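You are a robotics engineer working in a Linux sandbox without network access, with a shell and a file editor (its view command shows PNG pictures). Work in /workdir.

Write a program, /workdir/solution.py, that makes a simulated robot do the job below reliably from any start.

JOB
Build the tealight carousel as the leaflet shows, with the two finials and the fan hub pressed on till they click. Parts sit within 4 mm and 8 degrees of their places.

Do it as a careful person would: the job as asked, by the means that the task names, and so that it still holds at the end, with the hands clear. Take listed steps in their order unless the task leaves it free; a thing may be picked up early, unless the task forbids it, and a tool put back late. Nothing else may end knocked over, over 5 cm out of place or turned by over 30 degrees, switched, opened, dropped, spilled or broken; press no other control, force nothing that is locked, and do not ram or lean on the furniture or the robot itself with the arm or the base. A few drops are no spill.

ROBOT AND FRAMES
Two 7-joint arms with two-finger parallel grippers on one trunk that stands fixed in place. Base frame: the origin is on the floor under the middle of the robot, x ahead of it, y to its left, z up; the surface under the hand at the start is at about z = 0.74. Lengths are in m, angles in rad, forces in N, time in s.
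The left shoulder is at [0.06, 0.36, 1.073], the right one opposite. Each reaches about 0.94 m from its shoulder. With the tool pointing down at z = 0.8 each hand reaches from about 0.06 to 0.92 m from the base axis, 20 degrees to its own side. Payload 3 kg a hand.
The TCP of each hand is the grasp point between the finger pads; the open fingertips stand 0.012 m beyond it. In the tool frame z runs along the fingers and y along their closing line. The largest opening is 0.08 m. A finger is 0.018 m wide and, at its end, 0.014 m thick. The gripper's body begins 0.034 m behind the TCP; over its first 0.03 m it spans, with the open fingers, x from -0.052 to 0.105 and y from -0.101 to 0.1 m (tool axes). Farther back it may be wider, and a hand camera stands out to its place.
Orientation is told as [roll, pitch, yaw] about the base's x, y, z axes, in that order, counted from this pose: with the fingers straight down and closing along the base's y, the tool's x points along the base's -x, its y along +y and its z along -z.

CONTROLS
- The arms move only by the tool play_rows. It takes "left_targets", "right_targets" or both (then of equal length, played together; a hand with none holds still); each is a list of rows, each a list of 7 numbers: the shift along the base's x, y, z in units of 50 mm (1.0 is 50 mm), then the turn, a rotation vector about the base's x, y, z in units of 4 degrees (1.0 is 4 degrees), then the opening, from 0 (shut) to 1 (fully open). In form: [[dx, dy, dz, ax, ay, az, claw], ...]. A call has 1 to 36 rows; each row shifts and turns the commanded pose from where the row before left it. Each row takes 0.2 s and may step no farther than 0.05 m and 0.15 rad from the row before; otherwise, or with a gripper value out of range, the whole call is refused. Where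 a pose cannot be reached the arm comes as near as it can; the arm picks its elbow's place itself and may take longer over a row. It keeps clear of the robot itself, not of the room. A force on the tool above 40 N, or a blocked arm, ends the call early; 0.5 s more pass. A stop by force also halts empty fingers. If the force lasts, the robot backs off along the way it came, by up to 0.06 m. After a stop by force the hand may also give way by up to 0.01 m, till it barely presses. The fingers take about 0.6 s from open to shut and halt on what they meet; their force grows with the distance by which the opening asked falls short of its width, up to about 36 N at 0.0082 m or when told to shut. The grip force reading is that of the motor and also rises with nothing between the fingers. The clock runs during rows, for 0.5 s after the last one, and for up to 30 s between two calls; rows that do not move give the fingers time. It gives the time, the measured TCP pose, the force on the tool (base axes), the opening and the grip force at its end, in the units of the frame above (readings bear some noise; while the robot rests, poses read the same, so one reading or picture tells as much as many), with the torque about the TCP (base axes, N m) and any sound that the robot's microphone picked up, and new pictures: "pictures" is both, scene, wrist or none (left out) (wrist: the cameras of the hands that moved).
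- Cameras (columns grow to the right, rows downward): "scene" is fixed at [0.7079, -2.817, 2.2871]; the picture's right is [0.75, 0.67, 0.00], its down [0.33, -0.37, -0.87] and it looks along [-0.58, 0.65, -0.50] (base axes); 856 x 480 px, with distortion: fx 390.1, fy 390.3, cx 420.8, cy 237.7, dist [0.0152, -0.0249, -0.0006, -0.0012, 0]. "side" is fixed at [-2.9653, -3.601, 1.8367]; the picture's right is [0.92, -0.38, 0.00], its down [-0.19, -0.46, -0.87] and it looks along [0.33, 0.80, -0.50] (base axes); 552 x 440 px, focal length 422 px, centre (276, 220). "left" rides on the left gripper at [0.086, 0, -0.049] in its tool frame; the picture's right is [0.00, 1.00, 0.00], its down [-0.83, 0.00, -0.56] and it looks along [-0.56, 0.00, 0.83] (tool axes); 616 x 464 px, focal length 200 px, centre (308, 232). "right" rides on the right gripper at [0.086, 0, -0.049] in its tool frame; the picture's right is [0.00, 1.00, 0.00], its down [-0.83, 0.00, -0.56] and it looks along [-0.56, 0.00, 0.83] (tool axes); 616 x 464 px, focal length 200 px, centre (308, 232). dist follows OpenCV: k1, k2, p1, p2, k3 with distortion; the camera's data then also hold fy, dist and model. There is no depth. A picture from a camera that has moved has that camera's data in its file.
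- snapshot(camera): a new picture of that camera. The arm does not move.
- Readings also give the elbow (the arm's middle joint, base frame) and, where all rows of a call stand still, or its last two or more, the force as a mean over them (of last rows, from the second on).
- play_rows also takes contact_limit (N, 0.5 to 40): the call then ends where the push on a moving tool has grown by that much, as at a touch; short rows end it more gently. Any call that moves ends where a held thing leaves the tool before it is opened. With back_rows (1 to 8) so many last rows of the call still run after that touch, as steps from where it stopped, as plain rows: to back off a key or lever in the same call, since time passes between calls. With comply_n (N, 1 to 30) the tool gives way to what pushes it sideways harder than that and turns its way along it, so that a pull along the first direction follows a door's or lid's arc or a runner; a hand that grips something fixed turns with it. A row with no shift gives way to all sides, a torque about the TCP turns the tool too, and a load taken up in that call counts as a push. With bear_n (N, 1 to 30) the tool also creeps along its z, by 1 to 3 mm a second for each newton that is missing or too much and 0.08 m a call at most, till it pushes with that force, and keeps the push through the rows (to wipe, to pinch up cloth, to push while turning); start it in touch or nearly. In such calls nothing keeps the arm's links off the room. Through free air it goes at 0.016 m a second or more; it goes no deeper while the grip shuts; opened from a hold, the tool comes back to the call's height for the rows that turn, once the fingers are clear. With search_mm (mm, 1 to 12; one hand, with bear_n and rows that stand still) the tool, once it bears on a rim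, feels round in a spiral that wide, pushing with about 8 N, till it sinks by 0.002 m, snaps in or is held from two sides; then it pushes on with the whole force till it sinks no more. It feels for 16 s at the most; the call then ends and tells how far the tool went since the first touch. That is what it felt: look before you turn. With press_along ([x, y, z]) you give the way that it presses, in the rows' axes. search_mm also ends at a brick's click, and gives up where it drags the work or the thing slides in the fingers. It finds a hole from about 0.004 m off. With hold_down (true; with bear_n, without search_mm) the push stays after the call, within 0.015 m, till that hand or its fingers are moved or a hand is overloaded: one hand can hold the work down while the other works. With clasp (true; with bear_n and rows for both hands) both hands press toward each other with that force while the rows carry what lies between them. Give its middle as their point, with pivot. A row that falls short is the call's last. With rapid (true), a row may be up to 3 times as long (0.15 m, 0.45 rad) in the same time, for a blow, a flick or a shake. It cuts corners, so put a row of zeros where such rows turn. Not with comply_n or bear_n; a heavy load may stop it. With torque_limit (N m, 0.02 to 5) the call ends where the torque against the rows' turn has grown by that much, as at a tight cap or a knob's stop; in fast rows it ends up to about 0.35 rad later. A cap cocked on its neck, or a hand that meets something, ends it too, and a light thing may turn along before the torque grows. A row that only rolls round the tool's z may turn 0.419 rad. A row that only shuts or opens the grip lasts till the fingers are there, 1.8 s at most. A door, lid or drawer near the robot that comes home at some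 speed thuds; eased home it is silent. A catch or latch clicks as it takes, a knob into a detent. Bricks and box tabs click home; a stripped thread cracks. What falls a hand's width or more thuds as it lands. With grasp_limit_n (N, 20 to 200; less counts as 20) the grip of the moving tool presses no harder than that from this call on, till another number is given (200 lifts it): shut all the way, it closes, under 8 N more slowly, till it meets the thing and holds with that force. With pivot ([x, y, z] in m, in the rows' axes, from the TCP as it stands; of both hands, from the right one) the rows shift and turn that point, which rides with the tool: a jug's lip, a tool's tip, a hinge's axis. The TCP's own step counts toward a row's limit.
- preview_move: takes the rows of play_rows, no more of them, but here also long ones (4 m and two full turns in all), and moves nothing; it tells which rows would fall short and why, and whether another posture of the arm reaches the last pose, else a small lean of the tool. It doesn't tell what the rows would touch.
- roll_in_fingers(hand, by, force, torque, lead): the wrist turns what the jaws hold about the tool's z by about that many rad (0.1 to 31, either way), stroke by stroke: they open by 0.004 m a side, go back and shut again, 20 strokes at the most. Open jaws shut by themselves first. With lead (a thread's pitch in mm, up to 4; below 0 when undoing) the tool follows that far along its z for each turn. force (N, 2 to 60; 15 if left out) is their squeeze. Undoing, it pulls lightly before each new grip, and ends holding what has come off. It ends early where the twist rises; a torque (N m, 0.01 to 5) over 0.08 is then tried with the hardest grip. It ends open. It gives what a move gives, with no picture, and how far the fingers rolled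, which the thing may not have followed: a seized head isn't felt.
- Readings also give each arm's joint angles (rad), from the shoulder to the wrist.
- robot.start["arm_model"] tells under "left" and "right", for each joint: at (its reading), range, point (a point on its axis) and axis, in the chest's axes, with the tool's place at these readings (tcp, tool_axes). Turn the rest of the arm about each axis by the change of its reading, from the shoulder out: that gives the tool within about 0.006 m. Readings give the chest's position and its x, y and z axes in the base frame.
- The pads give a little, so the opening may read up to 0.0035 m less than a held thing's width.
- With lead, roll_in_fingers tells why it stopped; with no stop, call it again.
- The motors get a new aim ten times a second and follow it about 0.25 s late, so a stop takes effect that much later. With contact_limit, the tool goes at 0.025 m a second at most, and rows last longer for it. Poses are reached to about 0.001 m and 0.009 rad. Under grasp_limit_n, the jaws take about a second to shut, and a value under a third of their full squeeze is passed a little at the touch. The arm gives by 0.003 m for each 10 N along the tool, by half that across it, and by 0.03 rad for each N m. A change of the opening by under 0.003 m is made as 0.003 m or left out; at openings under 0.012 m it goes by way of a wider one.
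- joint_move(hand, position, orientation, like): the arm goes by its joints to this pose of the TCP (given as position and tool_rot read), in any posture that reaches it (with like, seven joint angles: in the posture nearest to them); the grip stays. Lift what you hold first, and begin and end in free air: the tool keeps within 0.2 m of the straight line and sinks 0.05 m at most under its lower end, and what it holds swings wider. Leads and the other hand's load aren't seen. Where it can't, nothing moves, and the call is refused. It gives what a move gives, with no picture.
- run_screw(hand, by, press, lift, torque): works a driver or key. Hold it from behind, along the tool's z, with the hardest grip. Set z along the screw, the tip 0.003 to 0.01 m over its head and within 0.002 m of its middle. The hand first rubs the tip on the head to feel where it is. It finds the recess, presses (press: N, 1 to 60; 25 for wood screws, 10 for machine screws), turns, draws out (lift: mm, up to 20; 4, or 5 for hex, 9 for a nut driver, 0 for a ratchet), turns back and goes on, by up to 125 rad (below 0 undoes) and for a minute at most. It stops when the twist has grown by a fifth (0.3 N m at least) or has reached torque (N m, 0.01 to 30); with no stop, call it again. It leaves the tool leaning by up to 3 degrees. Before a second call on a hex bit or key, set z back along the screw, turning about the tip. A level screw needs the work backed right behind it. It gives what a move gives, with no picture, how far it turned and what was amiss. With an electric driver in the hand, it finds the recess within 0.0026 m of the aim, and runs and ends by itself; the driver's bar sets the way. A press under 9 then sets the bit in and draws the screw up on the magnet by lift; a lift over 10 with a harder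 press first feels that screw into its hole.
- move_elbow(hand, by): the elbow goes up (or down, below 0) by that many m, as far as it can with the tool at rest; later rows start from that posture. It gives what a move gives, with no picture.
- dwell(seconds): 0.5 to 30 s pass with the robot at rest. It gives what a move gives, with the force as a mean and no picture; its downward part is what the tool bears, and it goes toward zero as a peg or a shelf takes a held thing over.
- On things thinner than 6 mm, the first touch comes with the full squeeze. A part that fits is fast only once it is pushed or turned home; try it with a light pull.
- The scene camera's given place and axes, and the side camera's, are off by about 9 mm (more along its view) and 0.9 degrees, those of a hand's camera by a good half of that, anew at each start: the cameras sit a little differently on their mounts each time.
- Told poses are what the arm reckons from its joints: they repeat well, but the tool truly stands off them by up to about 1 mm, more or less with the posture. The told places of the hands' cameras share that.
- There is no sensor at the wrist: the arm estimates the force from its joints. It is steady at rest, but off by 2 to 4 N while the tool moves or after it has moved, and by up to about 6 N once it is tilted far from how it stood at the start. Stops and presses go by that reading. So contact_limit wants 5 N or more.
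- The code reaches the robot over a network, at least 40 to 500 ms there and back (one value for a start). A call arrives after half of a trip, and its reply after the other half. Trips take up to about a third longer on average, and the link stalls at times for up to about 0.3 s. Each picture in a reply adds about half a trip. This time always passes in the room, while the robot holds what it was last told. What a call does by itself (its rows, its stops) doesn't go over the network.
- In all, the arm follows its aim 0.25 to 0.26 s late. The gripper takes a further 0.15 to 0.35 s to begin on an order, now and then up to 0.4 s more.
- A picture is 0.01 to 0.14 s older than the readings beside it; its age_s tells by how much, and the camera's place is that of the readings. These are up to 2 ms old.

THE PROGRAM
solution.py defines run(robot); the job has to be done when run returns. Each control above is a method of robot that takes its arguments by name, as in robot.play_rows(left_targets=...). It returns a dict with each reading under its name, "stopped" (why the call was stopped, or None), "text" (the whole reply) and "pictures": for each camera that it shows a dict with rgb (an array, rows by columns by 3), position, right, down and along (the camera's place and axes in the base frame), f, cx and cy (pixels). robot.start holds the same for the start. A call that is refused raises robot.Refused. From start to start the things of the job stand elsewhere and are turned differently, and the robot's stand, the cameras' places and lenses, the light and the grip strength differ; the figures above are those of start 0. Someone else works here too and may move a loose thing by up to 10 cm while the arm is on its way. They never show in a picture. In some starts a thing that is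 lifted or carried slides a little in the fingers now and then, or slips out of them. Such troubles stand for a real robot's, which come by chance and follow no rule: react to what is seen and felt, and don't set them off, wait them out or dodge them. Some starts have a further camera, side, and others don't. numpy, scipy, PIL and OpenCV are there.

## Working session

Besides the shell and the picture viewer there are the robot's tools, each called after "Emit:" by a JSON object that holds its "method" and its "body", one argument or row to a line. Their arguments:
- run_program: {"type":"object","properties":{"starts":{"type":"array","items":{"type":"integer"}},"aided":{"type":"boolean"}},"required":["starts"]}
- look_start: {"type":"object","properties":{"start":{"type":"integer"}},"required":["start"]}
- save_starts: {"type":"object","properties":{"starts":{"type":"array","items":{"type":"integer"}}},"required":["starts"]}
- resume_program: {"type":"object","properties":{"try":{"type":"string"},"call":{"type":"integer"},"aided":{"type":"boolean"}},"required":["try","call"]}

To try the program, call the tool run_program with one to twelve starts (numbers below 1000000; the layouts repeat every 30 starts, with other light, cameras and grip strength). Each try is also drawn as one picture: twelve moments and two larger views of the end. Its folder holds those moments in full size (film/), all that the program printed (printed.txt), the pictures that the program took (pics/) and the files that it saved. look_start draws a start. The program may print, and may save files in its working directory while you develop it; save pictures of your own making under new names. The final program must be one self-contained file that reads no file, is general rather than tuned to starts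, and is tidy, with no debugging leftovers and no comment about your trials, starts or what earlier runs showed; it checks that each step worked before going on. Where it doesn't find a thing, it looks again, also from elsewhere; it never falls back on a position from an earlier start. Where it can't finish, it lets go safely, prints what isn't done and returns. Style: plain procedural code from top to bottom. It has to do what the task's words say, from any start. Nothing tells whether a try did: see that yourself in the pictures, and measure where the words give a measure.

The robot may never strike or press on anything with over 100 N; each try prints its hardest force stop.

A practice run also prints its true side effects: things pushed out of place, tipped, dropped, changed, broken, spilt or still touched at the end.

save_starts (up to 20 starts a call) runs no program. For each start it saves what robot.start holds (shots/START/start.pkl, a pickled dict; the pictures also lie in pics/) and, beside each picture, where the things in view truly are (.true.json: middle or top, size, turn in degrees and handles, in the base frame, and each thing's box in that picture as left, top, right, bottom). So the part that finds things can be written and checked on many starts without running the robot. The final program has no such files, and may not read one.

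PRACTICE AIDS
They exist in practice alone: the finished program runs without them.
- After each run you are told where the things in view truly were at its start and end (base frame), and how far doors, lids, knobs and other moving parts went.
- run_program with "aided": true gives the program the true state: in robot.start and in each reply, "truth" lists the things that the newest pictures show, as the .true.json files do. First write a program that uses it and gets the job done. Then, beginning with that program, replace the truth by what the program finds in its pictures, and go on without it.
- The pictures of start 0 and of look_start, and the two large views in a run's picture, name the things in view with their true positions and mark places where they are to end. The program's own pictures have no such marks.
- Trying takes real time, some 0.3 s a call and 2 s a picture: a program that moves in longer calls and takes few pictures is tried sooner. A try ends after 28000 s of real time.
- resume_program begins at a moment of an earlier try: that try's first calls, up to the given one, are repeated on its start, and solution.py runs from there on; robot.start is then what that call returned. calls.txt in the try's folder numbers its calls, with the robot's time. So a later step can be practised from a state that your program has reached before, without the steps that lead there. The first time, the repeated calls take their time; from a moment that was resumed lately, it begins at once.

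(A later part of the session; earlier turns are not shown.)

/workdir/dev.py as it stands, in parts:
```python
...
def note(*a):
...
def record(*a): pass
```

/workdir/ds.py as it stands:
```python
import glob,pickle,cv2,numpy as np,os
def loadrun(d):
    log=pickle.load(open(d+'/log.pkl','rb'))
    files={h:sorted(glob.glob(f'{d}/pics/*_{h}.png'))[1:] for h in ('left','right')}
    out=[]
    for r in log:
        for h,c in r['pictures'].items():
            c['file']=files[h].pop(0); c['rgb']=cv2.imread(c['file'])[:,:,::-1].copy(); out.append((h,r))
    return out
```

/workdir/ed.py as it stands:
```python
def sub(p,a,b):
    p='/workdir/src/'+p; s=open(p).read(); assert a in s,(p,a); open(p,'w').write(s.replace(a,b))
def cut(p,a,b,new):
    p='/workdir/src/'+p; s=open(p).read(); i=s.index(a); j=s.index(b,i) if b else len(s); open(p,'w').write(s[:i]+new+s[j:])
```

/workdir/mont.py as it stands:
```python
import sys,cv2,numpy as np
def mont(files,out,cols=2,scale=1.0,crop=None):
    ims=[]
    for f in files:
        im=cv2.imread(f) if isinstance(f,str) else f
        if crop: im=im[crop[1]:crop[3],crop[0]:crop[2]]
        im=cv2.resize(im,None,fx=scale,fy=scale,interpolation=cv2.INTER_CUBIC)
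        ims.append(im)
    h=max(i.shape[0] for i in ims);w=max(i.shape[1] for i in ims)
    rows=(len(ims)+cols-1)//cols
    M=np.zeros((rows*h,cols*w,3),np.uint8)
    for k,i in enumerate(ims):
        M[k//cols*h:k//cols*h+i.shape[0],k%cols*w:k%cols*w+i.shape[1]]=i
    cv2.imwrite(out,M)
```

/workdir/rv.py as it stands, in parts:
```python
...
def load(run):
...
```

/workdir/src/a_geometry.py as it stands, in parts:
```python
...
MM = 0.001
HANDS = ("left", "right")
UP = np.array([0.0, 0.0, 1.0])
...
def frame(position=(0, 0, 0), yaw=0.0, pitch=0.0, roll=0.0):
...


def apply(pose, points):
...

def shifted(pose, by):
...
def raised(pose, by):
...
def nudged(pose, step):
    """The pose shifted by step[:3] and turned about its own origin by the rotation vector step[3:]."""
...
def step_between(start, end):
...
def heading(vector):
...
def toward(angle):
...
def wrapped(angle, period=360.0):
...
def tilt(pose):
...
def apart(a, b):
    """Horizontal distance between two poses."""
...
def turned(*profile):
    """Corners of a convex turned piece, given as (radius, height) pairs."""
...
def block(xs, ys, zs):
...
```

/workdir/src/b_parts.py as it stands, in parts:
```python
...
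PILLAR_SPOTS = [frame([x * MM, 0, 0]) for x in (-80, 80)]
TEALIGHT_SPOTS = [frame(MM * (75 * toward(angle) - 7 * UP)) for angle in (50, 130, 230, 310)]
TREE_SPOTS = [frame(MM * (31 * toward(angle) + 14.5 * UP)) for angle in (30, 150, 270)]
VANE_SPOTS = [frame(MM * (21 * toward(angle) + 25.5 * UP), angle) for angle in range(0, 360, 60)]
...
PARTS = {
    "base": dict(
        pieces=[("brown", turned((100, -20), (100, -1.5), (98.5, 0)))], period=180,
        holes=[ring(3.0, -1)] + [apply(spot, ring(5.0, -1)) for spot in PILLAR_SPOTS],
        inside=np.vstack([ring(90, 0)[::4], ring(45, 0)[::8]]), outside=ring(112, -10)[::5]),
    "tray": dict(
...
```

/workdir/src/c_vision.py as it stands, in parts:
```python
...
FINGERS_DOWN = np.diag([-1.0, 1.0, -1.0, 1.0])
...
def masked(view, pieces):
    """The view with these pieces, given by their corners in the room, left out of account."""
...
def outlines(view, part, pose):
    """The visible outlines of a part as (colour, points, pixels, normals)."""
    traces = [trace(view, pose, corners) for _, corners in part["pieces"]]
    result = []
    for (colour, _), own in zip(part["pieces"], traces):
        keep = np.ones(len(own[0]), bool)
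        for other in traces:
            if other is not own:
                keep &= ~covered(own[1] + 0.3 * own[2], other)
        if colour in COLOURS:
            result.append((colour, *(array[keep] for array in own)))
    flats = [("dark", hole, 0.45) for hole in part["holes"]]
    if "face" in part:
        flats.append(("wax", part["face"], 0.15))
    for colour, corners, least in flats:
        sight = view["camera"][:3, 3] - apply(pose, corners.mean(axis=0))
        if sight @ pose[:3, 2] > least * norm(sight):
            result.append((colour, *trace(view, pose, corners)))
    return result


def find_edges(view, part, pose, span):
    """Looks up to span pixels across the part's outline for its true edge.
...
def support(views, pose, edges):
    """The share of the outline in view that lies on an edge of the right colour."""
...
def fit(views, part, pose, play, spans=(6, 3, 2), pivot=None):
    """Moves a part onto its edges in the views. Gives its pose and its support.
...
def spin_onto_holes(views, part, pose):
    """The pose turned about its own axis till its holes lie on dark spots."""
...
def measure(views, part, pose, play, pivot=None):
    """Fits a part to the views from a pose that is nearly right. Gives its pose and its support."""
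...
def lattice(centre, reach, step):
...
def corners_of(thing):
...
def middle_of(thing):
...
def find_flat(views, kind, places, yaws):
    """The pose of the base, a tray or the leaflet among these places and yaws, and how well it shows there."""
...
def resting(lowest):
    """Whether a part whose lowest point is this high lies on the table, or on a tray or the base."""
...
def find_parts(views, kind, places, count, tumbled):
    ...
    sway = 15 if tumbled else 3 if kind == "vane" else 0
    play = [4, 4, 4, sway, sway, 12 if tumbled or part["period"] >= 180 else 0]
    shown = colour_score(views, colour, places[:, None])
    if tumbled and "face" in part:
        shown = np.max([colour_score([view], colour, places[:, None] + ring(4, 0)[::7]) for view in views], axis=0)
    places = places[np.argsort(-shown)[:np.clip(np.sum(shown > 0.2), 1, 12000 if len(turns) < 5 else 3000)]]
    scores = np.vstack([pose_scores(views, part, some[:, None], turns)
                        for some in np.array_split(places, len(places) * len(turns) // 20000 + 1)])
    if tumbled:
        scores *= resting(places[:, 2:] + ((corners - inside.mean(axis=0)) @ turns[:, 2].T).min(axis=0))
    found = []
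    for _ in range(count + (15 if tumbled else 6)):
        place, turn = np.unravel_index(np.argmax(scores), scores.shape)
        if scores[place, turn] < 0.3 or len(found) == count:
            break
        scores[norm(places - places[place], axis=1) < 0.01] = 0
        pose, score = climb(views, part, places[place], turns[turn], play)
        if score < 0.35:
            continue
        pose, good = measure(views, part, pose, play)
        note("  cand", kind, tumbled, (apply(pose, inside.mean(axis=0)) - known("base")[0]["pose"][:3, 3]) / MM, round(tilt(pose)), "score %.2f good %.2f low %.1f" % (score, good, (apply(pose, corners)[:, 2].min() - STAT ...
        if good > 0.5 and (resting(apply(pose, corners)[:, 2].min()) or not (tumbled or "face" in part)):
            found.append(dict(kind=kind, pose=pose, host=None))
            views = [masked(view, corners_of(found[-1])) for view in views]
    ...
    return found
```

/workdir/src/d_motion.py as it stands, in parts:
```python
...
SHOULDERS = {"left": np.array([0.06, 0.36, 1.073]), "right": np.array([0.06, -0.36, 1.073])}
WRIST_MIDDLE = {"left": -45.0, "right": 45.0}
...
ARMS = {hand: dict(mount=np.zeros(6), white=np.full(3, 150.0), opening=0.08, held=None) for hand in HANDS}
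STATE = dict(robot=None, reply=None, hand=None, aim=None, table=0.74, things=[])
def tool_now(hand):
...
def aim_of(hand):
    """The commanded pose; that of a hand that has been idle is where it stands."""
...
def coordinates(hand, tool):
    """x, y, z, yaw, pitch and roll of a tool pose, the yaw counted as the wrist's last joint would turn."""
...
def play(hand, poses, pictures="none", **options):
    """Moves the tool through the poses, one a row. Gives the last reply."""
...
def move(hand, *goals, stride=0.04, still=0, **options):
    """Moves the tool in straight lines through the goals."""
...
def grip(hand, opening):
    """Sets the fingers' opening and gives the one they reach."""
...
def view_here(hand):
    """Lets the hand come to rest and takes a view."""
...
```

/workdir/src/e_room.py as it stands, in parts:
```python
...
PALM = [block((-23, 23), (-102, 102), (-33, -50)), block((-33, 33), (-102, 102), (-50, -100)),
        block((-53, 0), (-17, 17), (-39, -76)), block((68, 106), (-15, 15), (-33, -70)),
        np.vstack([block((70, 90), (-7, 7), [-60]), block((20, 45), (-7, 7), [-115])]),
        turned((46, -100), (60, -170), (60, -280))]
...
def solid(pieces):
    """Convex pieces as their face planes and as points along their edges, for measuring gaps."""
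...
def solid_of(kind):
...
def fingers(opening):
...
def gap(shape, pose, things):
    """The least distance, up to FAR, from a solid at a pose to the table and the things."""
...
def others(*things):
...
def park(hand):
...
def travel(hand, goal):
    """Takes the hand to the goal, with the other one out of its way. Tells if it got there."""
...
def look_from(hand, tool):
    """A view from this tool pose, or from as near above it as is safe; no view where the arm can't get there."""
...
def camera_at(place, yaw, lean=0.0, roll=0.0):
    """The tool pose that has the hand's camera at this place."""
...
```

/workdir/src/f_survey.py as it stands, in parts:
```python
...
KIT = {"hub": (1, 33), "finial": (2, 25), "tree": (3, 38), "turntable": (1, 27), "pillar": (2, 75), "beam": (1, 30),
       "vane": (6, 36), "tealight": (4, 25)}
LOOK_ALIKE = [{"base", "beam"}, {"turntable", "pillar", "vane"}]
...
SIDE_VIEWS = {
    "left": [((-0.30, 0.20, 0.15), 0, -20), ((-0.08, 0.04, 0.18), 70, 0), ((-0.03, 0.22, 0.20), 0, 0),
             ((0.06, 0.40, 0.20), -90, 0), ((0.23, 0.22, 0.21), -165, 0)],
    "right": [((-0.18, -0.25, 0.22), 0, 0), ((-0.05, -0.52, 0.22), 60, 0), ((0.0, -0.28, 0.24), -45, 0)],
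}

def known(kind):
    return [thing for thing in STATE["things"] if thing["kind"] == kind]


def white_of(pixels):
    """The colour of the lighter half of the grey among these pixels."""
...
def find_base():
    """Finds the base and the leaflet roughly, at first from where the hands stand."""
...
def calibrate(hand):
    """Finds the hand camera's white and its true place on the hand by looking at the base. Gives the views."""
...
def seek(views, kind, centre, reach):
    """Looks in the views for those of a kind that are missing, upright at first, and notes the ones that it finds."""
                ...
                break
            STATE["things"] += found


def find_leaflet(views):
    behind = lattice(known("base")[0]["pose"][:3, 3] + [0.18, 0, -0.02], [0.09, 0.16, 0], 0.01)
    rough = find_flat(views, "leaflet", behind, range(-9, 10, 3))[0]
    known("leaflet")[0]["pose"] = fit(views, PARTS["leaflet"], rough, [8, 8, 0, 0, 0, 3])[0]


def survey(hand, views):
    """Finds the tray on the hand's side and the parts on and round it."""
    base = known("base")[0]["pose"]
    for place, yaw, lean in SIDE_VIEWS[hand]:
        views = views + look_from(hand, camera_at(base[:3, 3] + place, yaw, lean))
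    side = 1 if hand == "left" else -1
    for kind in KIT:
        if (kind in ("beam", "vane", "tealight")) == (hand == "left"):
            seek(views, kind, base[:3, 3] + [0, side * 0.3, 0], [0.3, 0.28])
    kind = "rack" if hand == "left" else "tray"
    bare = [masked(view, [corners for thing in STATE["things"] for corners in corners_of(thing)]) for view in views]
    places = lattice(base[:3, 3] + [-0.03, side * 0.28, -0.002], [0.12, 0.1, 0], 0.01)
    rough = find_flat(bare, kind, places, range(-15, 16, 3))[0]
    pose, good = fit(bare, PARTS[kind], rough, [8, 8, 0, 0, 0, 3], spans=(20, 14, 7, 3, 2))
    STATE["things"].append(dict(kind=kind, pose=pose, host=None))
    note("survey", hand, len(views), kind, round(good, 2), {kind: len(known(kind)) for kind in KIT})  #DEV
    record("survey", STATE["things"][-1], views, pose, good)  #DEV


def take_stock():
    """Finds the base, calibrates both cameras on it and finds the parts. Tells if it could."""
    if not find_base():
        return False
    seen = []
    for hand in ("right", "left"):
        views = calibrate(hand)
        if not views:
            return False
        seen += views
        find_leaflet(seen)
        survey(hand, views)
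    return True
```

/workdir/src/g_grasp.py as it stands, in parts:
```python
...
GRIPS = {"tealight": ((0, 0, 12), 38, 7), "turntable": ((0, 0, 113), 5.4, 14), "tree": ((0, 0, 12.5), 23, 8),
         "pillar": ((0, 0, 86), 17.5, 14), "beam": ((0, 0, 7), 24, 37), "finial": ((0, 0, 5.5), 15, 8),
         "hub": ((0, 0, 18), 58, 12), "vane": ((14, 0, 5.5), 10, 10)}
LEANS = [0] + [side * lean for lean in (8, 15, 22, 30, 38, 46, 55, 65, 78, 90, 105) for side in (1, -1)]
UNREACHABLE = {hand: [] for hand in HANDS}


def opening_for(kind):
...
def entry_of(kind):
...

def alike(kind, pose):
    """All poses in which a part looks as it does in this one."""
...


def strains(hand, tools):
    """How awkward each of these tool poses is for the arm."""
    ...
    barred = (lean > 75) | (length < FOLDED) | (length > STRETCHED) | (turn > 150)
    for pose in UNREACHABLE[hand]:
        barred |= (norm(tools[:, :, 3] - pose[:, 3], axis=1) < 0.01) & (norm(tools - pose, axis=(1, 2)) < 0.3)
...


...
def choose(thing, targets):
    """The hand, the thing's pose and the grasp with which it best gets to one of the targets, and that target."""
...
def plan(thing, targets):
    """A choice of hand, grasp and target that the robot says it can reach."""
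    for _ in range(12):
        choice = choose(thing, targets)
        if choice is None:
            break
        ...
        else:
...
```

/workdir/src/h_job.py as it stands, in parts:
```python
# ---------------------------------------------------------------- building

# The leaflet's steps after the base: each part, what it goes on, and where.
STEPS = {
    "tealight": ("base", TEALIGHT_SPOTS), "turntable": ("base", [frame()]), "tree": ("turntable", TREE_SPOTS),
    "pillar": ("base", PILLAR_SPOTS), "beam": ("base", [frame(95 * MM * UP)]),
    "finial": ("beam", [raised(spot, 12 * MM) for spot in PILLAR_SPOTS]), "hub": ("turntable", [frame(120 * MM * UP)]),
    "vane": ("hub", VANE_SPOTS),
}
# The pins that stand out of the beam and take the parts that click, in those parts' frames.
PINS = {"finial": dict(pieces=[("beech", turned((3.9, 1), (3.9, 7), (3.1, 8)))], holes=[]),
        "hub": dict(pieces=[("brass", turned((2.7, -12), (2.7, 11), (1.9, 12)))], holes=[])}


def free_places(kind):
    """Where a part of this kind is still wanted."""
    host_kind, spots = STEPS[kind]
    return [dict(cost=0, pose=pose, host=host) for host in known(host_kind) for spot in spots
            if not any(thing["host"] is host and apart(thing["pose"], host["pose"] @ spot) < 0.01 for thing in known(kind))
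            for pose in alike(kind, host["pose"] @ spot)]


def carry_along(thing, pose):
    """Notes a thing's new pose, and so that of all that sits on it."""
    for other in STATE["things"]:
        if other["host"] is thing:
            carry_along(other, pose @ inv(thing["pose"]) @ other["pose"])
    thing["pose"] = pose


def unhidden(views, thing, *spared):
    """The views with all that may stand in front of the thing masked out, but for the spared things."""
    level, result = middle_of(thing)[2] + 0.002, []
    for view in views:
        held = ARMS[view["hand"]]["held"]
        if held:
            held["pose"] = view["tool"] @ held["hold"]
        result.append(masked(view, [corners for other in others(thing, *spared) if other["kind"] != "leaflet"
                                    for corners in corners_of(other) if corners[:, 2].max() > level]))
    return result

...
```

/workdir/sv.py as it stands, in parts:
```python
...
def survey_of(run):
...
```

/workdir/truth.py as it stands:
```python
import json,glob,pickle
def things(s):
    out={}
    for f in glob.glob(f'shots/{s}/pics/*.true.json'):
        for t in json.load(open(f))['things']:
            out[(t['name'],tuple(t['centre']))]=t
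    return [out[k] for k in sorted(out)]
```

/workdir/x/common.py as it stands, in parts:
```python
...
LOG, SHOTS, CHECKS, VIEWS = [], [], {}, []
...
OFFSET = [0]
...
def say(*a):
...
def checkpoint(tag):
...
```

```bash
cd /workdir; grep -h "^survey" runs/017*/notes.txt | awk '{printf "%s:%s ", $4,$5}'; cp -r src v/src_before_recovery; python3 - <<'E'
from ed import *
# vision
sub('c_vision.py','''    if tumbled:
        scores *= resting(''','''    if "face" in part:
        scores *= resting(''')
sub('c_vision.py','''if good > 0.5 and (resting(apply(pose, corners)[:, 2].min()) or not (tumbled or "face" in part)):''','''if good > 0.5 and ("face" not in part or resting(apply(pose, corners)[:, 2].min())):''')
# survey
cut('f_survey.py','def find_leaflet',None,'''def find_leaflet(views):
    behind = lattice(known("base")[0]["pose"][:3, 3] + [0.18, 0, -0.02], [0.09, 0.16, 0], 0.01)
    rough = find_flat(views, "leaflet", behind, range(-9, 10, 3))[0]
    known("leaflet")[0]["pose"] = fit(views, PARTS["leaflet"], rough, [8, 8, 0, 0, 0, 3])[0]


def find_support(thing, views):
    """Finds the base or a tray within a hand's width of where it is thought to be."""
    part, pose, views = as_seen(thing), thing["pose"], unhidden(views, thing)
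    yaws = heading(pose[:, 0]) + np.arange(-15, 16, 3)
    rough = find_flat(views, thing["kind"], lattice(pose[:3, 3], [0.12, 0.12, 0], 0.01), yaws)[0]
    if thing["kind"] == "base":
        rough[:3, :3] = pose[:3, :3]
        rough = fit(views, dict(part, holes=[]), rough, [8, 8, 0, 0, 0, 0], (14, 7, 3))[0]
        rough = spin_onto_holes(views, part, rough) if len(part["holes"]) > 2 else rough
        pose, good = fit(views, part, rough, [2, 2, 0, 0, 0, 2])
    else:
        pose, good = fit(views, part, rough, [8, 8, 0, 0, 0, 3], (20, 14, 7, 3, 2))
    note("support", thing["kind"], round(good, 2), step_between(thing["pose"], pose) / [MM, MM, MM, 1, 1, 1])  #DEV
    if good > 0.2:
        carry_along(thing, pose)


def survey(hand, views):
    """Finds the tray on the hand's side and the parts on and round it."""
    middle, side = known("base")[0]["pose"][:3, 3], 1 if hand == "left" else -1
    for place, yaw, lean in SIDE_VIEWS[hand]:
        views = views + look_from(hand, camera_at(middle + place, yaw, lean))
    for kind in KIT:
        if (kind in ("beam", "vane", "tealight")) == (hand == "left"):
            seek(views, kind, middle + [0, side * 0.3, 0], [0.3, 0.28])
    tray = dict(kind="rack" if hand == "left" else "tray", pose=frame(middle + [-0.03, side * 0.28, -0.002]), host=None)
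    find_support(tray, views)
    STATE["things"].append(tray)
    note("survey", hand, len(views), {kind: len(known(kind)) for kind in KIT})  #DEV
    record("survey", tray, views, tray["pose"], 0)  #DEV


def look_round(centre):
    """Views of a place from several sides, by the nearer hand unless the other one holds a part."""
    hand = min(HANDS, key=lambda each: (not ARMS[each]["held"], norm(centre - SHOULDERS[each])))
    if not ARMS[hand]["held"]:
        ARMS[hand]["opening"] = 0.08
    bearing = heading(centre - SHOULDERS[hand]) + WRIST_MIDDLE[hand]
    place = np.r_[centre[:2], STATE["table"] + 0.21]
    return [view for yaw in bearing + np.array([-135, -45, 45, 135])
            for view in look_from(hand, camera_at(place - 0.11 * toward(yaw), yaw))]


def review(views):
    """Checks all that is known against the views, and forgets the parts that are no longer there."""
    for thing in others(*(ARMS[hand]["held"] for hand in HANDS)):
        if views and thing["kind"] != "leaflet" and not in_place(thing, views):
            if thing["kind"] in KIT:
                forget(thing)
            else:
                find_support(thing, views)


def all_found():
    return all(len(known(kind)) == count for kind, (count, _) in KIT.items())


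def search(centre):
    """Checks what lies round a place, and looks there and then ever farther from it for the parts that are missing."""
    sweep = lattice(known("base")[0]["pose"][:3, 3] + [-0.03, 0, 0], [0.11, 0.44, 0], 0.22)
    for place in [centre, *sweep[np.argsort(norm(sweep - centre, axis=1))]]:
        views = look_round(place)
        review(views)
        for kind in KIT:
            seek(views, kind, place, [0.2, 0.2])
        note("searched", place, len(views), {kind: len(known(kind)) for kind in KIT})  #DEV
        record("search", known("base")[0], views, known("base")[0]["pose"], 0)  #DEV
        if all_found():
            break


def take_stock():
    """Finds the base, calibrates both cameras on it and finds the parts. Tells if the work can begin."""
    if not find_base():
        return False
    seen = []
    for hand in ("right", "left"):
        views = calibrate(hand)
        if not views:
            return False
        seen += views
        find_leaflet(seen)
        survey(hand, views)
    if not all_found():
        search(known("base")[0]["pose"][:3, 3])
    return True


''')
sub('f_survey.py','''def known(kind):
    return [thing for thing in STATE["things"] if thing["kind"] == kind]


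''','')
sub('f_survey.py','''            STATE["things"] += found
''','''            for thing in found:
                thing["host"] = next((place["host"] for place in free_places(kind) if sits_at(thing, place["pose"])), None)
                STATE["things"].append(thing)
''')
open('src/e_things.py','w').write('''# ---------------------------------------------------------------- keeping track

# The leaflet's steps after the base: each part, what it goes on, and where.
STEPS = {
    "tealight": ("base", TEALIGHT_SPOTS), "turntable": ("base", [frame()]), "tree": ("turntable", TREE_SPOTS),
    "pillar": ("base", PILLAR_SPOTS), "beam": ("base", [frame(95 * MM * UP)]),
    "finial": ("beam", [raised(spot, 12 * MM) for spot in PILLAR_SPOTS]), "hub": ("turntable", [frame(124 * MM * UP)]),
    "vane": ("hub", VANE_SPOTS),
}


def known(kind):
    return [thing for thing in STATE["things"] if thing["kind"] == kind]


def alike(kind, pose):
    """All poses in which a part looks as it does in this one."""
    if not PARTS[kind]["period"] and tilt(pose) > 7:
        pose = frame(pose[:3, 3], heading(pose[:3, 2]), tilt(pose))
    return [pose @ frame(yaw=yaw) for yaw in range(0, 360, PARTS[kind]["period"] or 15)]


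def free_places(kind):
    """Where a part of this kind is still wanted."""
    host_kind, spots = STEPS[kind]
    return [dict(cost=0, pose=pose, host=host) for host in known(host_kind) for spot in spots
            if (host["host"] or host_kind == "base")
            and not any(thing["host"] and apart(thing["pose"], host["pose"] @ spot) < 0.01 for thing in known(kind))
            for pose in alike(kind, host["pose"] @ spot)]


def sits_at(thing, place):
    step = step_between(place, thing["pose"])
    spin = step[5] if PARTS[thing["kind"]]["period"] >= 180 else 0
    return norm(step[:2]) < 0.005 and abs(step[2]) < 0.003 and tilt(thing["pose"]) < 8 and abs(spin) < 8


def carry_along(thing, pose):
    """Notes a thing's new pose, and so that of all that sits on it."""
    for other in STATE["things"]:
        if other["host"] is thing:
            carry_along(other, pose @ inv(thing["pose"]) @ other["pose"])
    thing["pose"] = pose


def forget(thing):
    note("forget", thing["kind"], thing["pose"][:3, 3], bool(thing["host"]))  #DEV
    STATE["things"] = others(thing)
    for other in [each for each in STATE["things"] if each["host"] is thing]:
        forget(other)


def unhidden(views, thing, *spared):
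    """The views with all that may stand in front of the thing masked out, but for the spared things."""
    level, result = middle_of(thing)[2] + 0.002, []
    for view in views:
        held = ARMS[view["hand"]]["held"]
        if held:
            held["pose"] = view["tool"] @ held["hold"]
        result.append(masked(view, [corners for other in others(thing, *spared) if other["kind"] != "leaflet"
                                    for corners in corners_of(other) if corners[:, 2].max() > level]))
    return result


def as_seen(thing):
    """The thing's part without the holes that are filled."""
    part = PARTS[thing["kind"]]
    filled = [other["pose"][:2, 3] for other in STATE["things"] if other["host"] is thing
              or thing["kind"] == "beam" and other["host"]]
    holes = [hole for hole in part["holes"]
             if all(norm(apply(thing["pose"], hole.mean(axis=0))[:2] - each) > 0.009 for each in filled)]
    return dict(part, holes=holes, period=part["period"] if len(holes) == len(part["holes"]) else 30)


def may_be_at(views, part, pose, least):
    """Whether the views show a part at this pose, or too little of the place to tell."""
    edges = [find_edges(view, part, pose, 2) for view in views]
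    note("   shown", sum(len(rows) for rows in edges), round(support(views, pose, edges), 2))  #DEV
    return sum(len(rows) for rows in edges) < 25 or support(views, pose, edges) > least


def remeasure(thing, views):
    """The thing's pose as the views show it near where it was."""
    kind, pose, part = thing["kind"], thing["pose"], as_seen(thing)
    sway = 6 if tilt(pose) > 7 or kind in ("vane", "pillar", "turntable", "hub") else 0
    spin = 6 if part["holes"] or part["period"] >= 180 or tilt(pose) > 7 else 0
    start = pose if sway else frame(pose[:3, 3], heading(pose[:3, 0]))
    pose, good = measure(views, part, start, [4, 4, 1, sway, sway, spin])
    note("locate", thing["kind"], len(views), round(good, 2), (step_between(thing["pose"], pose) / [MM, MM, MM, 1, 1, 1]).round(1), pose[:3, 3], "tilt %.1f" % tilt(pose))  #DEV
    record("locate", thing, views, pose, good)  #DEV
    return pose


def locate(thing, views):
    """Measures a thing anew from close by. Tells if it is there, in the last view too."""
    part, views = as_seen(thing), unhidden(views, thing)
    pose = remeasure(thing, views)
    there = may_be_at(views, part, pose, 0.33) and may_be_at(views[-1:], part, pose, 0.2)
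    if there:
        carry_along(thing, pose)
    return there


def in_place(thing, views):
    """Whether the views agree with where a thing is thought to be."""
    part, views = as_seen(thing), unhidden(views, thing)
    if may_be_at(views, part, thing["pose"], 0.5):
        return True
    pose = remeasure(thing, views)
    moved = norm(middle_of(dict(thing, pose=pose)) - middle_of(thing))
    return moved < 0.006 and tilt(inv(pose) @ thing["pose"]) < 9 and may_be_at(views, part, pose, 0.25)


''')
# grasp
sub('g_grasp.py','"hub": ((0, 0, 18), 58, 12)','"hub": ((0, 0, 18), 58, 8)')
cut('g_grasp.py','def alike(','def strains','')
sub('g_grasp.py','''    for pose in UNREACHABLE[hand]:''','''    barred |= (tools[:, 2, :3] @ np.vstack(PALM[:-1]).T).min(axis=1) + tools[:, 2, 3] < STATE["table"] + 0.005
    for pose in UNREACHABLE[hand]:''')
sub('g_grasp.py','''UNREACHABLE = {hand: [] for hand in HANDS}
''','''# The tilts at which a part may be set down to be taken anew: it then stands, or falls upright or onto its rim.
RELEASES = {"tealight": (0, 15, 30, 45, 90, 105), "hub": (0, 90), "finial": (0, 15), "tree": (0,)}
UNREACHABLE = {hand: [] for hand in HANDS}
''')
sub('g_grasp.py','''def strains(hand''','''def spare_places(thing):
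    """Clear spots on the base and the trays, with the part more upright than now or, at more cost, just as it lies."""
    kind, now = thing["kind"], tilt(thing["pose"])
    corners = np.vstack([each for _, each in PARTS[kind]["pieces"]])
    middle = (corners.min(axis=0) + corners.max(axis=0)) / 2
    room = solid([turned(*((norm(corners - middle, axis=1).max() / MM + 15, z) for z in (4, 60)))])
    spots = [known("base")[0]["pose"][:3, 3]] + [
        spot for tray in known("tray") + known("rack")
        for spot in apply(tray["pose"], block(range(-100, 101, 50), range(-80, 81, 80), [0]))]
    spots = [spot for spot in spots if gap(room, frame(spot), others(thing)) > 0.001]
    places = []
    for slant in [each for each in RELEASES.get(kind, ()) if each < now - 10] + [now]:
        for pose in alike(kind, thing["pose"])[::1 if PARTS[kind]["period"] else 12]:
            righted = nudged(pose, np.r_[-pose[:3, 3], (now - slant) * toward(heading(pose[:3, 2]) - 90)])
            for each in (frame(yaw=yaw) @ righted for yaw in range(0, 360, 20)):
                foot = np.r_[apply(each, middle)[:2], apply(each, corners)[:, 2].min()]
                places += [dict(cost=slant / 45 + (slant == now), pose=shifted(each, spot - foot), host=None)
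                           for spot in spots]
    return places


def strains(hand''')
sub('g_grasp.py','''    for _ in range(12):
        choice = choose(thing, targets)
''','''    for _ in range(12):
        choice = choose(thing, targets) if targets else None
''')
open('src/h_job.py','w').write('''# ---------------------------------------------------------------- building

# The pins that stand out of the beam and take the parts that click, in those parts' frames.
PINS = {"finial": dict(pieces=[("beech", turned((3.9, 1), (3.9, 7), (3.1, 8)))], holes=[]),
        "hub": dict(pieces=[("brass", turned((2.7, -16), (2.7, 7), (1.9, 8)))], holes=[])}
SETBACKS = 10


def holding(hand):
    held = ARMS[hand]["held"]
    return held is not None and abs(STATE["reply"][hand + "_width"] + 0.001 - held["width"]) < 0.003


def inspect(hand, view):
    """Measures how the held part lies in the fingers, in which it may slide down or swing. Tells if it could."""
    held, tool = ARMS[hand]["held"], view["tool"]
    plumb = tool @ frame(pitch=np.degrees(np.arctan2(-tool[2, 0], -tool[2, 2])))
    pose, good = measure([view], PARTS[held["kind"]], tool @ held["hold"], [0.3, 1, 4, 1, 8, 1], plumb)
    note("inspect", held["kind"], round(good, 2), (step_between(held["hold"], inv(tool) @ pose) / [MM, MM, MM, 1, 1, 1]).round(1))  #DEV
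    record("inspect", held, [view], pose, good)  #DEV
    if good > 0.3:
        held.update(hold=inv(tool) @ pose, pose=pose)
    return good > 0.3 and holding(hand)


def let_go(hand):
    """Opens the fingers and takes them up and off the part."""
    held = ARMS[hand]["held"]
    held["pose"] = tool_now(hand) @ held["hold"]
    grip(hand, max(opening_for(held["kind"]), min(STATE["reply"][hand + "_width"] + 0.01, 0.08)))
    ARMS[hand]["held"] = None
    move(hand, raised(aim_of(hand), 0.035), stride=0.006)


def pick(hand, thing, grasp):
    """Takes a part out of where it lies. Tells if it is in the hand."""
    kind, tool = thing["kind"], thing["pose"] @ grasp
    ARMS[hand]["opening"] = opening_for(kind)
    views = look_from(hand, tool @ frame([-0.07, 0.02, -0.06])) + look_from(hand, raised(tool, 0.04))
    if not views or not locate(thing, views):
        return False
    tool = thing["pose"] @ grasp
    if not travel(hand, raised(tool, 0.03)) or move(hand, tool, stride=0.005, contact_limit=7)["stopped"]:
        note("pick blocked")  #DEV
        move(hand, raised(aim_of(hand), 0.04), stride=0.01)
        return False
    hold = inv(grasp)
    hold[[0, 2], 3] = (inv(tool_now(hand)) @ thing["pose"])[[0, 2], 3]
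    thing.update(hold=hold, width=round(GRIPS[kind][1] * MM, 3))
    ARMS[hand]["held"] = thing
    grip(hand, 0)
    if holding(hand):
        move(hand, raised(aim_of(hand), min(entry_of(kind), 0.014) + 0.008), stride=0.004)
    if not holding(hand):
        let_go(hand)
    return holding(hand)


def press(hand, force, rows, **options):
    """Pushes the held part down. Tells if it clicked."""
    heard = play(hand, [aim_of(hand)] * rows, bear_n=force, press_along=[0, 0, -1], **options).get("heard", "")
    return "snap" in heard or "click" in heard


def insert(hand, goal):
    """Lowers the held part into its place and presses it home. Tells if it got there."""
    kind = ARMS[hand]["held"]["kind"]
    deep_enough = goal[2, 3] + (0.0045 if kind in PINS else 0.0025)
    clicked = press(hand, 10, 30 if kind == "beam" else 18)
    note("inserted", kind, (tool_now(hand)[:3, 3] - goal[:3, 3]) / MM)  #DEV
    if holding(hand) and not clicked and tool_now(hand)[2, 3] > deep_enough:
        clicked = press(hand, 10, 10, search_mm=3)
        note("felt", (tool_now(hand)[:3, 3] - goal[:3, 3]) / MM)  #DEV
    if not holding(hand) or not clicked and tool_now(hand)[2, 3] > deep_enough:
        return False
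    if kind in PINS and not (clicked or any(press(hand, force, 12) for force in (15, 20, 25, 30, 34))):
        print("No click was heard from the", kind)
    return True


def sight_place(kind, host, spot, views):
    """Measures where the held part has to go; None if what it goes on is not there."""
    if kind in PINS:
        beam = known("beam")[0]
        place = host["pose"] @ spot
        place = frame(place[:3, 3] if host is beam else beam["pose"][:3, 3] + 29 * MM * UP, heading(place[:, 0]))
        views = unhidden(views, beam, *known("pillar"), *known("turntable"))
        pose, good = fit(views, PINS[kind], place, [2, 2, 0, 0, 0, 0], (7, 4, 3, 2))
        note("pin", round(good, 2), (pose[:3, 3] - place[:3, 3]) / MM)  #DEV
        record("pin", ARMS[views[-1]["hand"]]["held"], views, pose, good)  #DEV
        if good > 0.4 and apart(pose, place) < 0.004:
            return pose
        return place if in_place(beam, views) else None
    if kind != "beam":
        return host["pose"] @ spot if locate(host, views) else None
    if not all([locate(thing, views) for thing in known("pillar") + known("turntable")]):
        return None
    first, second = (apply(pillar["pose"], 112 * MM * UP) for pillar in known("pillar"))
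    yaw = heading((host["pose"] @ spot)[:, 0])
    note("pins", first, second, "tip", apply(known("turntable")[0]["pose"], 0.13 * UP), norm(first - second))  #DEV
    return frame((first + second) / 2 - 17 * MM * UP, yaw + wrapped(heading(second - first) - yaw, 180))


def put(hand, host, spot):
    """Fits the held part at a spot on its host and lets go of it. Tells if it went in."""
    thing, place, views = ARMS[hand]["held"], host["pose"] @ spot, []
    kind, entry = thing["kind"], entry_of(thing["kind"])
    for aside in (0.045, -0.045) if kind == "beam" else (0.04,):
        if holding(hand):
            views += look_from(hand, raised(place, entry) @ inv(thing["hold"]) @ frame([-0.04, aside, -0.035]))
    for above in (0.03, 0.007):
        if not (holding(hand) and travel(hand, raised(place, entry + above) @ inv(thing["hold"]))):
            return False
        views.append(view_here(hand))
        place = sight_place(kind, host, spot, views) if inspect(hand, views[-1]) else None
        if place is None:
            return False
    goal = place @ inv(thing["hold"])
    if kind == "beam":
        tip = apply(known("turntable")[0]["pose"], 0.13 * UP)
        move(hand, shifted(goal, np.r_[(tip - place[:3, 3])[:2], entry + 0.003]), stride=0.01, still=1)
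        move(hand, raised(goal, 0.022), stride=0.003, contact_limit=8)
    else:
        move(hand, raised(goal, entry + 0.003), stride=0.01, still=1)
    note("over", (step_between(goal, tool_now(hand)) / [MM, MM, MM, 1, 1, 1]).round(1))  #DEV
    if not (holding(hand) and insert(hand, goal)):
        move(hand, raised(aim_of(hand), entry + 0.015), stride=0.004)
        return False
    let_go(hand)
    thing.update(host=host, pose=host["pose"] @ spot if kind in ("beam", "pillar") else place)
    return True


def set_down(hand, place):
    """Lowers the held part to a place till it touches, and lets go of it."""
    held = ARMS[hand]["held"]
    if holding(hand) and travel(hand, raised(place, 0.03) @ inv(held["hold"])):
        inspect(hand, view_here(hand))
    if holding(hand):
        down = (place @ inv(held["hold"]))[2, 3] - aim_of(hand)[2, 3] - 0.002
        move(hand, raised(aim_of(hand), down), stride=0.004, contact_limit=6)
    let_go(hand)


def carry_over(hand, thing, grasp, target):
    """Takes a part to its target. Tells if it then sits in its place on the carousel."""
    host, tool = target["host"], thing["pose"] @ grasp
    if not pick(hand, thing, grasp):
        UNREACHABLE[hand].append(tool)
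        return False
    if host is None:
        set_down(hand, target["pose"])
        return False
    source, spot = thing["pose"], inv(host["pose"]) @ target["pose"]
    for _ in range(3):
        if put(hand, host, spot):
            return in_place(thing, [view_here(hand)])
        if not holding(hand):
            break
        review(look_round(known("base")[0]["pose"][:3, 3]))
        if not any(host is each for each in STATE["things"]):
            break
    UNREACHABLE[hand].append(tool)
    set_down(hand, source)
    return False


def next_move(kind):
    """The part to take next and the plan for it: to its place if possible, else to where it can be taken anew."""
    loose = sorted((thing for thing in known(kind) if not thing["host"]), key=lambda thing: tilt(thing["pose"]) // 10)
    for direct in (True, False):
        for thing in loose:
            choice = plan(thing, free_places(kind) if direct else spare_places(thing))
            if choice:
                return thing, choice
    return None, None


def wanting():
    """The kinds of which not all are in their places, in the leaflet's order."""
    return [kind for kind in STEPS if sum(bool(thing["host"]) for thing in known(kind)) < KIT[kind][0]]


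def build():
    """Fits part after part in the leaflet's order. After a setback it looks round and goes on from what it sees."""
    setbacks = {kind: 0 for kind in STEPS}
    while wanting() and setbacks[wanting()[0]] < SETBACKS:
        kind = wanting()[0]
        checkpoint(kind)  #DEV
        thing, choice = next_move(kind)
        if choice is None:
            setbacks[kind] += SETBACKS // 2
            for poses in UNREACHABLE.values():
                poses.clear()
            search(known("base")[0]["pose"][:3, 3])
            continue
        hand, thing["pose"], grasp, target = choice
        if not carry_over(hand, thing, grasp, target):
            setbacks[kind] += 1
            say("setback", kind, "at call", len(LOG) + OFFSET[0], "shunt" if target["host"] is None else "")  #DEV
            forget(thing)
            search(middle_of(thing))
        elif not wanting():
            setbacks[kind] += 1
            search(known("base")[0]["pose"][:3, 3])


def run(robot):
    STATE.update(robot=robot, reply=robot.start)
    if take_stock():
        build()
    for hand in HANDS:
        park(hand)
    print("Not done: " + ", ".join(wanting()) if wanting() else "The carousel is built.")
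''')
E
ls src; cat > t16.py <<'E'
from sv import *
for run in sys.argv[1:]:
    run=run.replace('runs/','')
    left,right=survey_of(run); b=known('base')[0]['pose'][:3,3]
    import dev; dev.VERBOSE=False
    rack=known('rack'); STATE['things']=[t for t in STATE['things'] if t['kind'] not in('tealight','rack','vane')]
    seek(left,'vane',b+[0,.3,0],[.3,.28]); seek(left,'tealight',b+[0,.3,0],[.3,.28]); STATE['things']+=rack
    pickle.dump(STATE['things'],open(f'runs/{run}/things2.pkl','wb'))
E
(python3 t16.py runs/017_start3? & python3 t16.py runs/017_start[45]?; wait)
cat > t17.py <<'E'
from dev import *
for run in sys.argv[1:]:
    STATE['things']=pickle.load(open(f'{run}/things2.pkl','rb')); STATE['table']=known('base')[0]['pose'][2,3]-.02; STATE['hand']='left'
    for t in known('tealight'):
        if tilt(t['pose'])>10:
            t0=time.time(); print(run[5:],'tilt',round(tilt(t['pose'])),'face',round(heading(t['pose'][:3,2])),t['pose'][:3,3])
            c=choose(t,free_places('tealight')); t1=time.time()
            sp=spare_places(t); c=choose(t,sp)
            print('   ',len(sp),'%.0fs %.0fs'%(t1-t0,time.time()-t1),c and round(tilt(c[3]['pose'])))
E
python3 t17.py runs/017* | sed -E 's/([0-9]\.[0-9]{2})[0-9]+/\1/g' | cut -c1-150
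```

```text
tray:0.74 rack:0.67 tray:0.62 rack:0.79 tray:0.79 rack:0.7 tray:0.76 rack:0.69 tray:0.64 rack:0.66 tray:0.76 rack:0.45 tray:0.75 rack:0.64 tray:0.74 rack:0.64 tray:0.69 rack:0.73 tray:0.84 rack:0.71 a_geometry.py
b_parts.py
c_vision.py
d_motion.py
e_room.py
e_things.py
f_survey.py
g_grasp.py
h_job.py
017_start34 tilt 92 face -179 [0.43 0.15 0.76]
choose tealight inf
choose tealight 4.24 right [0.41, 0.14, 0.76, 180.74, 45.50, 0.0] [0.49, -0.38, 0.77, 40.74, -31.0, -0.0]
    540 0s 1s 15
017_start35 tilt 92 face -178 [0.33 0.33 0.76]
choose tealight inf
choose tealight 4.66 right [0.31, 0.32, 0.76, 181.98, 46.30, 0.0] [0.39, -0.18, 0.77, 61.98, -31.0, 0.0]
    540 0s 0s 15
017_start35 tilt 92 face -5 [0.65 0.36 0.76]
choose tealight inf
choose tealight inf
    540 0s 0s None
017_start36 tilt 90 face -90 [0.45 0.15 0.76]
choose tealight inf
choose tealight 4.53 left [0.45, 0.12, 0.76, -89.91, 34.53, 0.0] [0.51, 0.01, 0.78, -89.91, -25.0, 0.0]
    540 0s 0s 30
017_start39 tilt 54 face -89 [0.51 0.19 0.75]
choose tealight inf
choose tealight 2.6 left [0.51, 0.17, 0.76, -89.26, 31.91, 0.0] [0.52, 0.05, 0.77, -69.26, -22.0, 0.0]
    432 2s 0s 0
017_start40 tilt 92 face -178 [0.28 0.34 0.76]
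choose tealight inf
choose tealight 4.56 right [0.26, 0.34, 0.76, 181.92, 45.97, 0.0] [0.42, 0.10, 0.78, 101.92, -16.0, 0.0]
    900 0s 0s 30
017_start41 tilt 45 face -91 [0.5  0.24 0.75]
choose tealight inf
choose tealight 2.35 left [0.50, 0.22, 0.76, -75.84, 21.84, 11.41] [0.66, 0.08, 0.78, -70.82, -22.0, -0.0]
    576 1s 0s 0
017_start41 tilt 46 face -87 [0.78 0.26 0.75]
choose tealight inf
choose tealight inf
    576 0s 0s None
017_start43 tilt 41 face -91 [0.39 0.14 0.75]
choose tealight 1.91 left [0.39, 0.12, 0.76, -71.44, 39.30, 12.67] [0.42, -0.05, 0.77, -92.27, 0.0, 0.0]
choose tealight 1.82 left [0.39, 0.13, 0.76, -73.49, 31.48, 11.48] [0.48, -0.00, 0.77, -90.98, -8.0, 0.0]
    432 0s 0s 0
017_start47 tilt 55 face -90 [0.42 0.28 0.75]
choose tealight 2.21 left [0.41, 0.26, 0.76, -89.75, 54.85, -0.0] [0.62, 0.17, 0.77, -62.77, 0.0, 0.0]
choose tealight 2.09 left [0.41, 0.27, 0.76, -89.75, 46.85, 0.0] [0.56, 0.13, 0.77, -69.75, -8.0, -0.0]
    432 0s 0s 0
017_start48 tilt 90 face -90 [0.47 0.28 0.76]
choose tealight inf
choose tealight 4.15 left [0.46, 0.26, 0.76, -90.38, 51.63, 0.0] [0.53, -0.10, 0.78, -90.38, -23.0, 0.0]
    900 0s 0s 15
017_start50 tilt 41 face -93 [0.39 0.14 0.75]
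choose tealight 1.49 left [0.39, 0.12, 0.76, -74.01, 38.97, 12.52] [0.58, 0.02, 0.77, -80.16, 0.0, 0.0]
choose tealight 1.33 left [0.39, 0.12, 0.76, -74.01, 38.97, 12.52] [0.52, -0.02, 0.77, -93.45, 0.0, 0.0]
    432 0s 0s 0
```

```bash
cd /workdir; cat > t18.py <<'E'
from dev import *
for run,k in (('runs/017_start35',3),('runs/017_start41',3)):
    STATE['things']=pickle.load(open(f'{run}/things2.pkl','rb')); STATE['table']=known('base')[0]['pose'][2,3]-.02; STATE['hand']='left'
    t=known('tealight')[k]; L=known('leaflet')[0]['pose']; R=known('rack')[0]['pose']
    c=apply(t['pose'],[0,0,.0075])
    print('centre in leaflet frame',1000*apply(inv(L),c),'rack frame',1000*apply(inv(R),c),'face',heading((inv(L)@t['pose'])[:3,2]))
    STATE['things']=[x for x in STATE['things'] if x['kind']!='tealight' or x is t]
    res=[]
    for i,src in enumerate(alike('tealight',t['pose'])):
        for lean in range(-135,136,15):
            for depth in (3.5,6.5,9.5):
                tool=src@frame(MM*np.array([0,0,12]),0,lean)@FINGERS_DOWN@frame([0,0,-depth*MM])
                if 180-tilt(tool)>70: continue
                g={(n,o['kind']):gap(sh,tool,[o])-m for n,sh,m in (('f',fingers(.05),.0014),('p',solid_of('palm'),.005)) for o in STATE['things'] if o['kind'] in('leaflet','rack','vane','beam','base','tealight') and apart(o['pose'],tool)<.3}
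                w=min(g,key=g.get); res.append((round(g[w]*1000,1),i*15,lean,depth,w,coordinates('left',tool)[3:].round().tolist(),float(min(strains(h,tool[None])[0] for h in HANDS).round(1))))
    for r in sorted(res,reverse=True)[:7]: print('  ',r)
E
python3 t18.py | sed 's/np.float64//'
```

```text
centre in leaflet frame [-15.2  200.43  19.06] rack frame [170.92 -64.89   1.06] face -4.630353736102772
   ((-5.3), 15, -105, 9.5, ('p', 'beam'), [-8.0, -13.0, 15.0], 0.1)
   ((-5.5), 15, -90, 9.5, ('p', 'leaflet'), [-5.0, 2.0, 15.0], 0.1)
   ((-5.9), 195, 120, 3.5, ('p', 'leaflet'), [-193.0, 27.0, -17.0], 0.9)
   ((-5.9), 180, 120, 9.5, ('p', 'leaflet'), [-185.0, 28.0, 0.0], 0.8)
   ((-5.9), 180, 120, 6.5, ('p', 'leaflet'), [-185.0, 28.0, 0.0], 0.8)
   ((-5.9), 15, -90, 6.5, ('p', 'leaflet'), [-5.0, 2.0, 15.0], 0.1)
   ((-5.9), 15, -90, 3.5, ('p', 'leaflet'), [-5.0, 2.0, 15.0], 0.1)
centre in leaflet frame [-52.37 116.96  18.88] rack frame [ 130.46 -123.7     0.88] face -84.10923887255822
   ((-4.9), 210, 45, 9.5, ('f', 'rack'), [114.0, 3.0, -21.0], inf)
   ((-4.9), 30, -45, 9.5, ('f', 'rack'), [-66.0, -3.0, 21.0], 0.3)
   ((-5.0), 210, 60, 6.5, ('f', 'rack'), [109.0, 17.0, -22.0], inf)
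   ((-5.1), 210, 60, 9.5, ('f', 'rack'), [109.0, 17.0, -22.0], inf)
   ((-5.2), 210, 45, 6.5, ('f', 'rack'), [114.0, 3.0, -21.0], inf)
   ((-5.2), 30, -45, 6.5, ('f', 'rack'), [-66.0, -3.0, 21.0], 0.3)
   ((-5.4), 210, 45, 3.5, ('f', 'rack'), [114.0, 3.0, -21.0], inf)
```

```bash
cd /workdir; cat > t19.py <<'E'
from sv import *
import dev
for run in sys.argv[1:]:
    run=run.replace('runs/','')
    left,right=survey_of(run); STATE['things']=pickle.load(open(f'runs/{run}/things2.pkl','rb'))
    b=known('base')[0]['pose'][:3,3]; beam=known('beam')[0]['pose']; old=known('rack')[0]; STATE['things']=others(old)
    bp=frame(beam[:3,3],wrapped(heading(beam[:,0]),180))
    tray=dict(kind='rack',pose=frame(b+[-.03,.28,-.002]),host=None); dev.VERBOSE=False
    t0=time.time(); find_support(tray,left)
    v=unhidden(left,tray); ref=bp@frame([0,.046,0]); ref[2,3]=b[2]-.002
    ref,g=fit(v,PARTS['rack'],ref,[8,8,0,0,0,3],(5,3,2))
    print(run,*[(1000*(inv(bp)@p)[:2,3]).round(1).tolist()+[round(float(heading((inv(bp)@p)[:,0])),1)] for p in (old['pose'],tray['pose'],ref)],'%.2f %.2f'%(fit(v,PARTS['rack'],tray['pose'],[1,1,0,0,0,0],(2,))[1],g),'%.1fs'%(time.time()-t0))
E
python3 t19.py runs/017*
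```

```text
017_start34 [0.4, 42.5, 0.1] [31.9, 64.2, -1.5] [0.3, 42.5, 0.1] 0.03 0.70 0.7s
017_start35 [-0.1, 42.4, 0.1] [-0.1, 42.4, 0.1] [-0.1, 42.4, 0.1] 0.81 0.81 0.6s
017_start36 [0.0, 42.5, 0.2] [0.0, 42.5, 0.2] [0.0, 42.5, 0.2] 0.70 0.70 0.6s
017_start39 [-0.2, 42.7, -0.0] [-0.2, 42.7, -0.0] [-0.2, 42.7, -0.0] 0.72 0.72 0.6s
017_start40 [0.5, 42.5, 0.0] [0.5, 42.5, 0.0] [0.6, 42.5, 0.0] 0.64 0.64 0.6s
017_start41 [0.0, 24.6, 0.1] [0.0, 24.8, 0.1] [0.0, 42.1, -0.0] 0.44 0.68 0.6s
017_start43 [0.0, 42.7, 0.1] [0.0, 42.7, 0.1] [0.0, 42.7, 0.1] 0.66 0.66 0.6s
017_start47 [0.1, 42.6, -0.0] [0.1, 42.6, 0.0] [0.1, 42.9, -0.1] 0.64 0.63 0.6s
017_start48 [-0.1, 42.7, 0.1] [-0.1, 42.7, 0.1] [-0.1, 42.7, 0.1] 0.72 0.72 0.6s
017_start50 [0.2, 42.5, 0.1] [0.2, 42.5, 0.1] [0.1, 42.5, 0.1] 0.71 0.71 0.6s
```

```bash
cd /workdir; python3 - <<'E'
from ed import *
cut('f_survey.py','def find_support','def survey','''def find_support(thing, views):
    """Finds the base or a tray within a hand's width of where it is thought to be."""
    part, pose = as_seen(thing), thing["pose"]
    views = [masked(view, corners_of(known("leaflet")[0])) for view in unhidden(views, thing)]
    yaws = heading(pose[:, 0]) + np.arange(-15, 16, 3)
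    rough = find_flat(views, thing["kind"], lattice(pose[:3, 3], [0.12, 0.12, 0], 0.01), yaws)[0]
    if thing["kind"] == "base":
        rough[:3, :3] = pose[:3, :3]
        rough = fit(views, dict(part, holes=[]), rough, [8, 8, 0, 0, 0, 0], (14, 7, 3))[0]
        rough = spin_onto_holes(views, part, rough) if len(part["holes"]) > 2 else rough
        pose, good = fit(views, part, rough, [2, 2, 0, 0, 0, 2])
    else:
        pose, good = max((fit(views, part, shifted(rough, by), [8, 8, 0, 0, 0, 3], (14, 7, 3, 2))
                          for by in lattice([0, 0, 0], [0.02, 0.02, 0], 0.02)), key=lambda result: result[1])
    note("support", thing["kind"], round(good, 2), step_between(thing["pose"], pose) / [MM, MM, MM, 1, 1, 1])  #DEV
    if good > 0.25:
        carry_along(thing, pose)


''')
E
cat >> t19.py <<'E'
    STATE['things'].append(tray); o=known('tray')[0]; STATE['things']=others(o)
    t2=dict(kind='tray',pose=frame(b+[-.03,-.28,-.002]),host=None); find_support(t2,right); STATE['things'].append(t2)
    print('     right tray',(step_between(o['pose'],t2['pose'])/[MM,MM,MM,1,1,1]).round(1),(1000*apply(inv(t2['pose']),known('turntable')[0]['pose'][:3,3])).round())
    pickle.dump(STATE['things'],open(f'runs/{run}/things2.pkl','wb'))
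E
python3 t19.py runs/017*
```

```text
017_start34 [0.4, 42.5, 0.1] [-0.2, 42.4, 0.0] [0.3, 42.5, 0.1] 0.71 0.70 1.6s
     right tray [-0.2 -0.  -0.8  0.   0.   0. ] [ 82. -59.   1.]
017_start35 [-0.1, 42.4, 0.1] [-0.1, 42.4, 0.1] [-0.1, 42.4, 0.1] 0.81 0.81 1.6s
     right tray [-0.1 -0.2  0.3  0.   0.   0.1] [ 82. -60.  -0.]
017_start36 [0.0, 42.5, 0.2] [0.0, 42.5, 0.2] [0.0, 42.5, 0.2] 0.70 0.70 1.5s
     right tray [ 0.  -0.   0.6  0.   0.   0. ] [ 82. -59.  -0.]
017_start39 [-0.2, 42.7, -0.0] [-0.3, 42.7, -0.0] [-0.2, 42.7, -0.0] 0.72 0.72 1.6s
     right tray [0.  0.1 0.6 0.  0.  0. ] [ 82. -59.  -0.]
017_start40 [0.5, 42.5, 0.0] [0.5, 42.4, -0.0] [0.6, 42.5, 0.0] 0.64 0.64 1.6s
     right tray [-0.2  0.3  0.7  0.   0.   0. ] [ 81. -60.   1.]
017_start41 [0.0, 24.6, 0.1] [0.0, 42.1, -0.0] [0.0, 42.1, -0.0] 0.67 0.68 1.5s
     right tray [-0.1  0.  -0.4  0.   0.   0. ] [ 82. -60.   1.]
017_start43 [0.0, 42.7, 0.1] [0.0, 42.7, 0.1] [0.0, 42.7, 0.1] 0.66 0.66 1.7s
     right tray [ 0.1 -0.2 -0.8  0.   0.  -0.1] [ 82. -59.   1.]
017_start47 [0.1, 42.6, -0.0] [-0.0, 42.6, -0.0] [0.1, 42.9, -0.1] 0.64 0.63 1.6s
     right tray [-0.6  0.4 -1.3  0.   0.  -0. ] [ 82. -60.   2.]
017_start48 [-0.1, 42.7, 0.1] [-0.1, 42.6, 0.1] [-0.1, 42.7, 0.1] 0.72 0.72 1.6s
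     right tray [ 0.1  0.1  0.9  0.   0.  -0.1] [ 82. -60.  -1.]
017_start50 [0.2, 42.5, 0.1] [-0.0, 42.5, 0.1] [0.1, 42.5, 0.1] 0.71 0.71 1.6s
     right tray [-0.3  0.2  1.4  0.   0.   0. ] [ 82. -60.  -1.]
```

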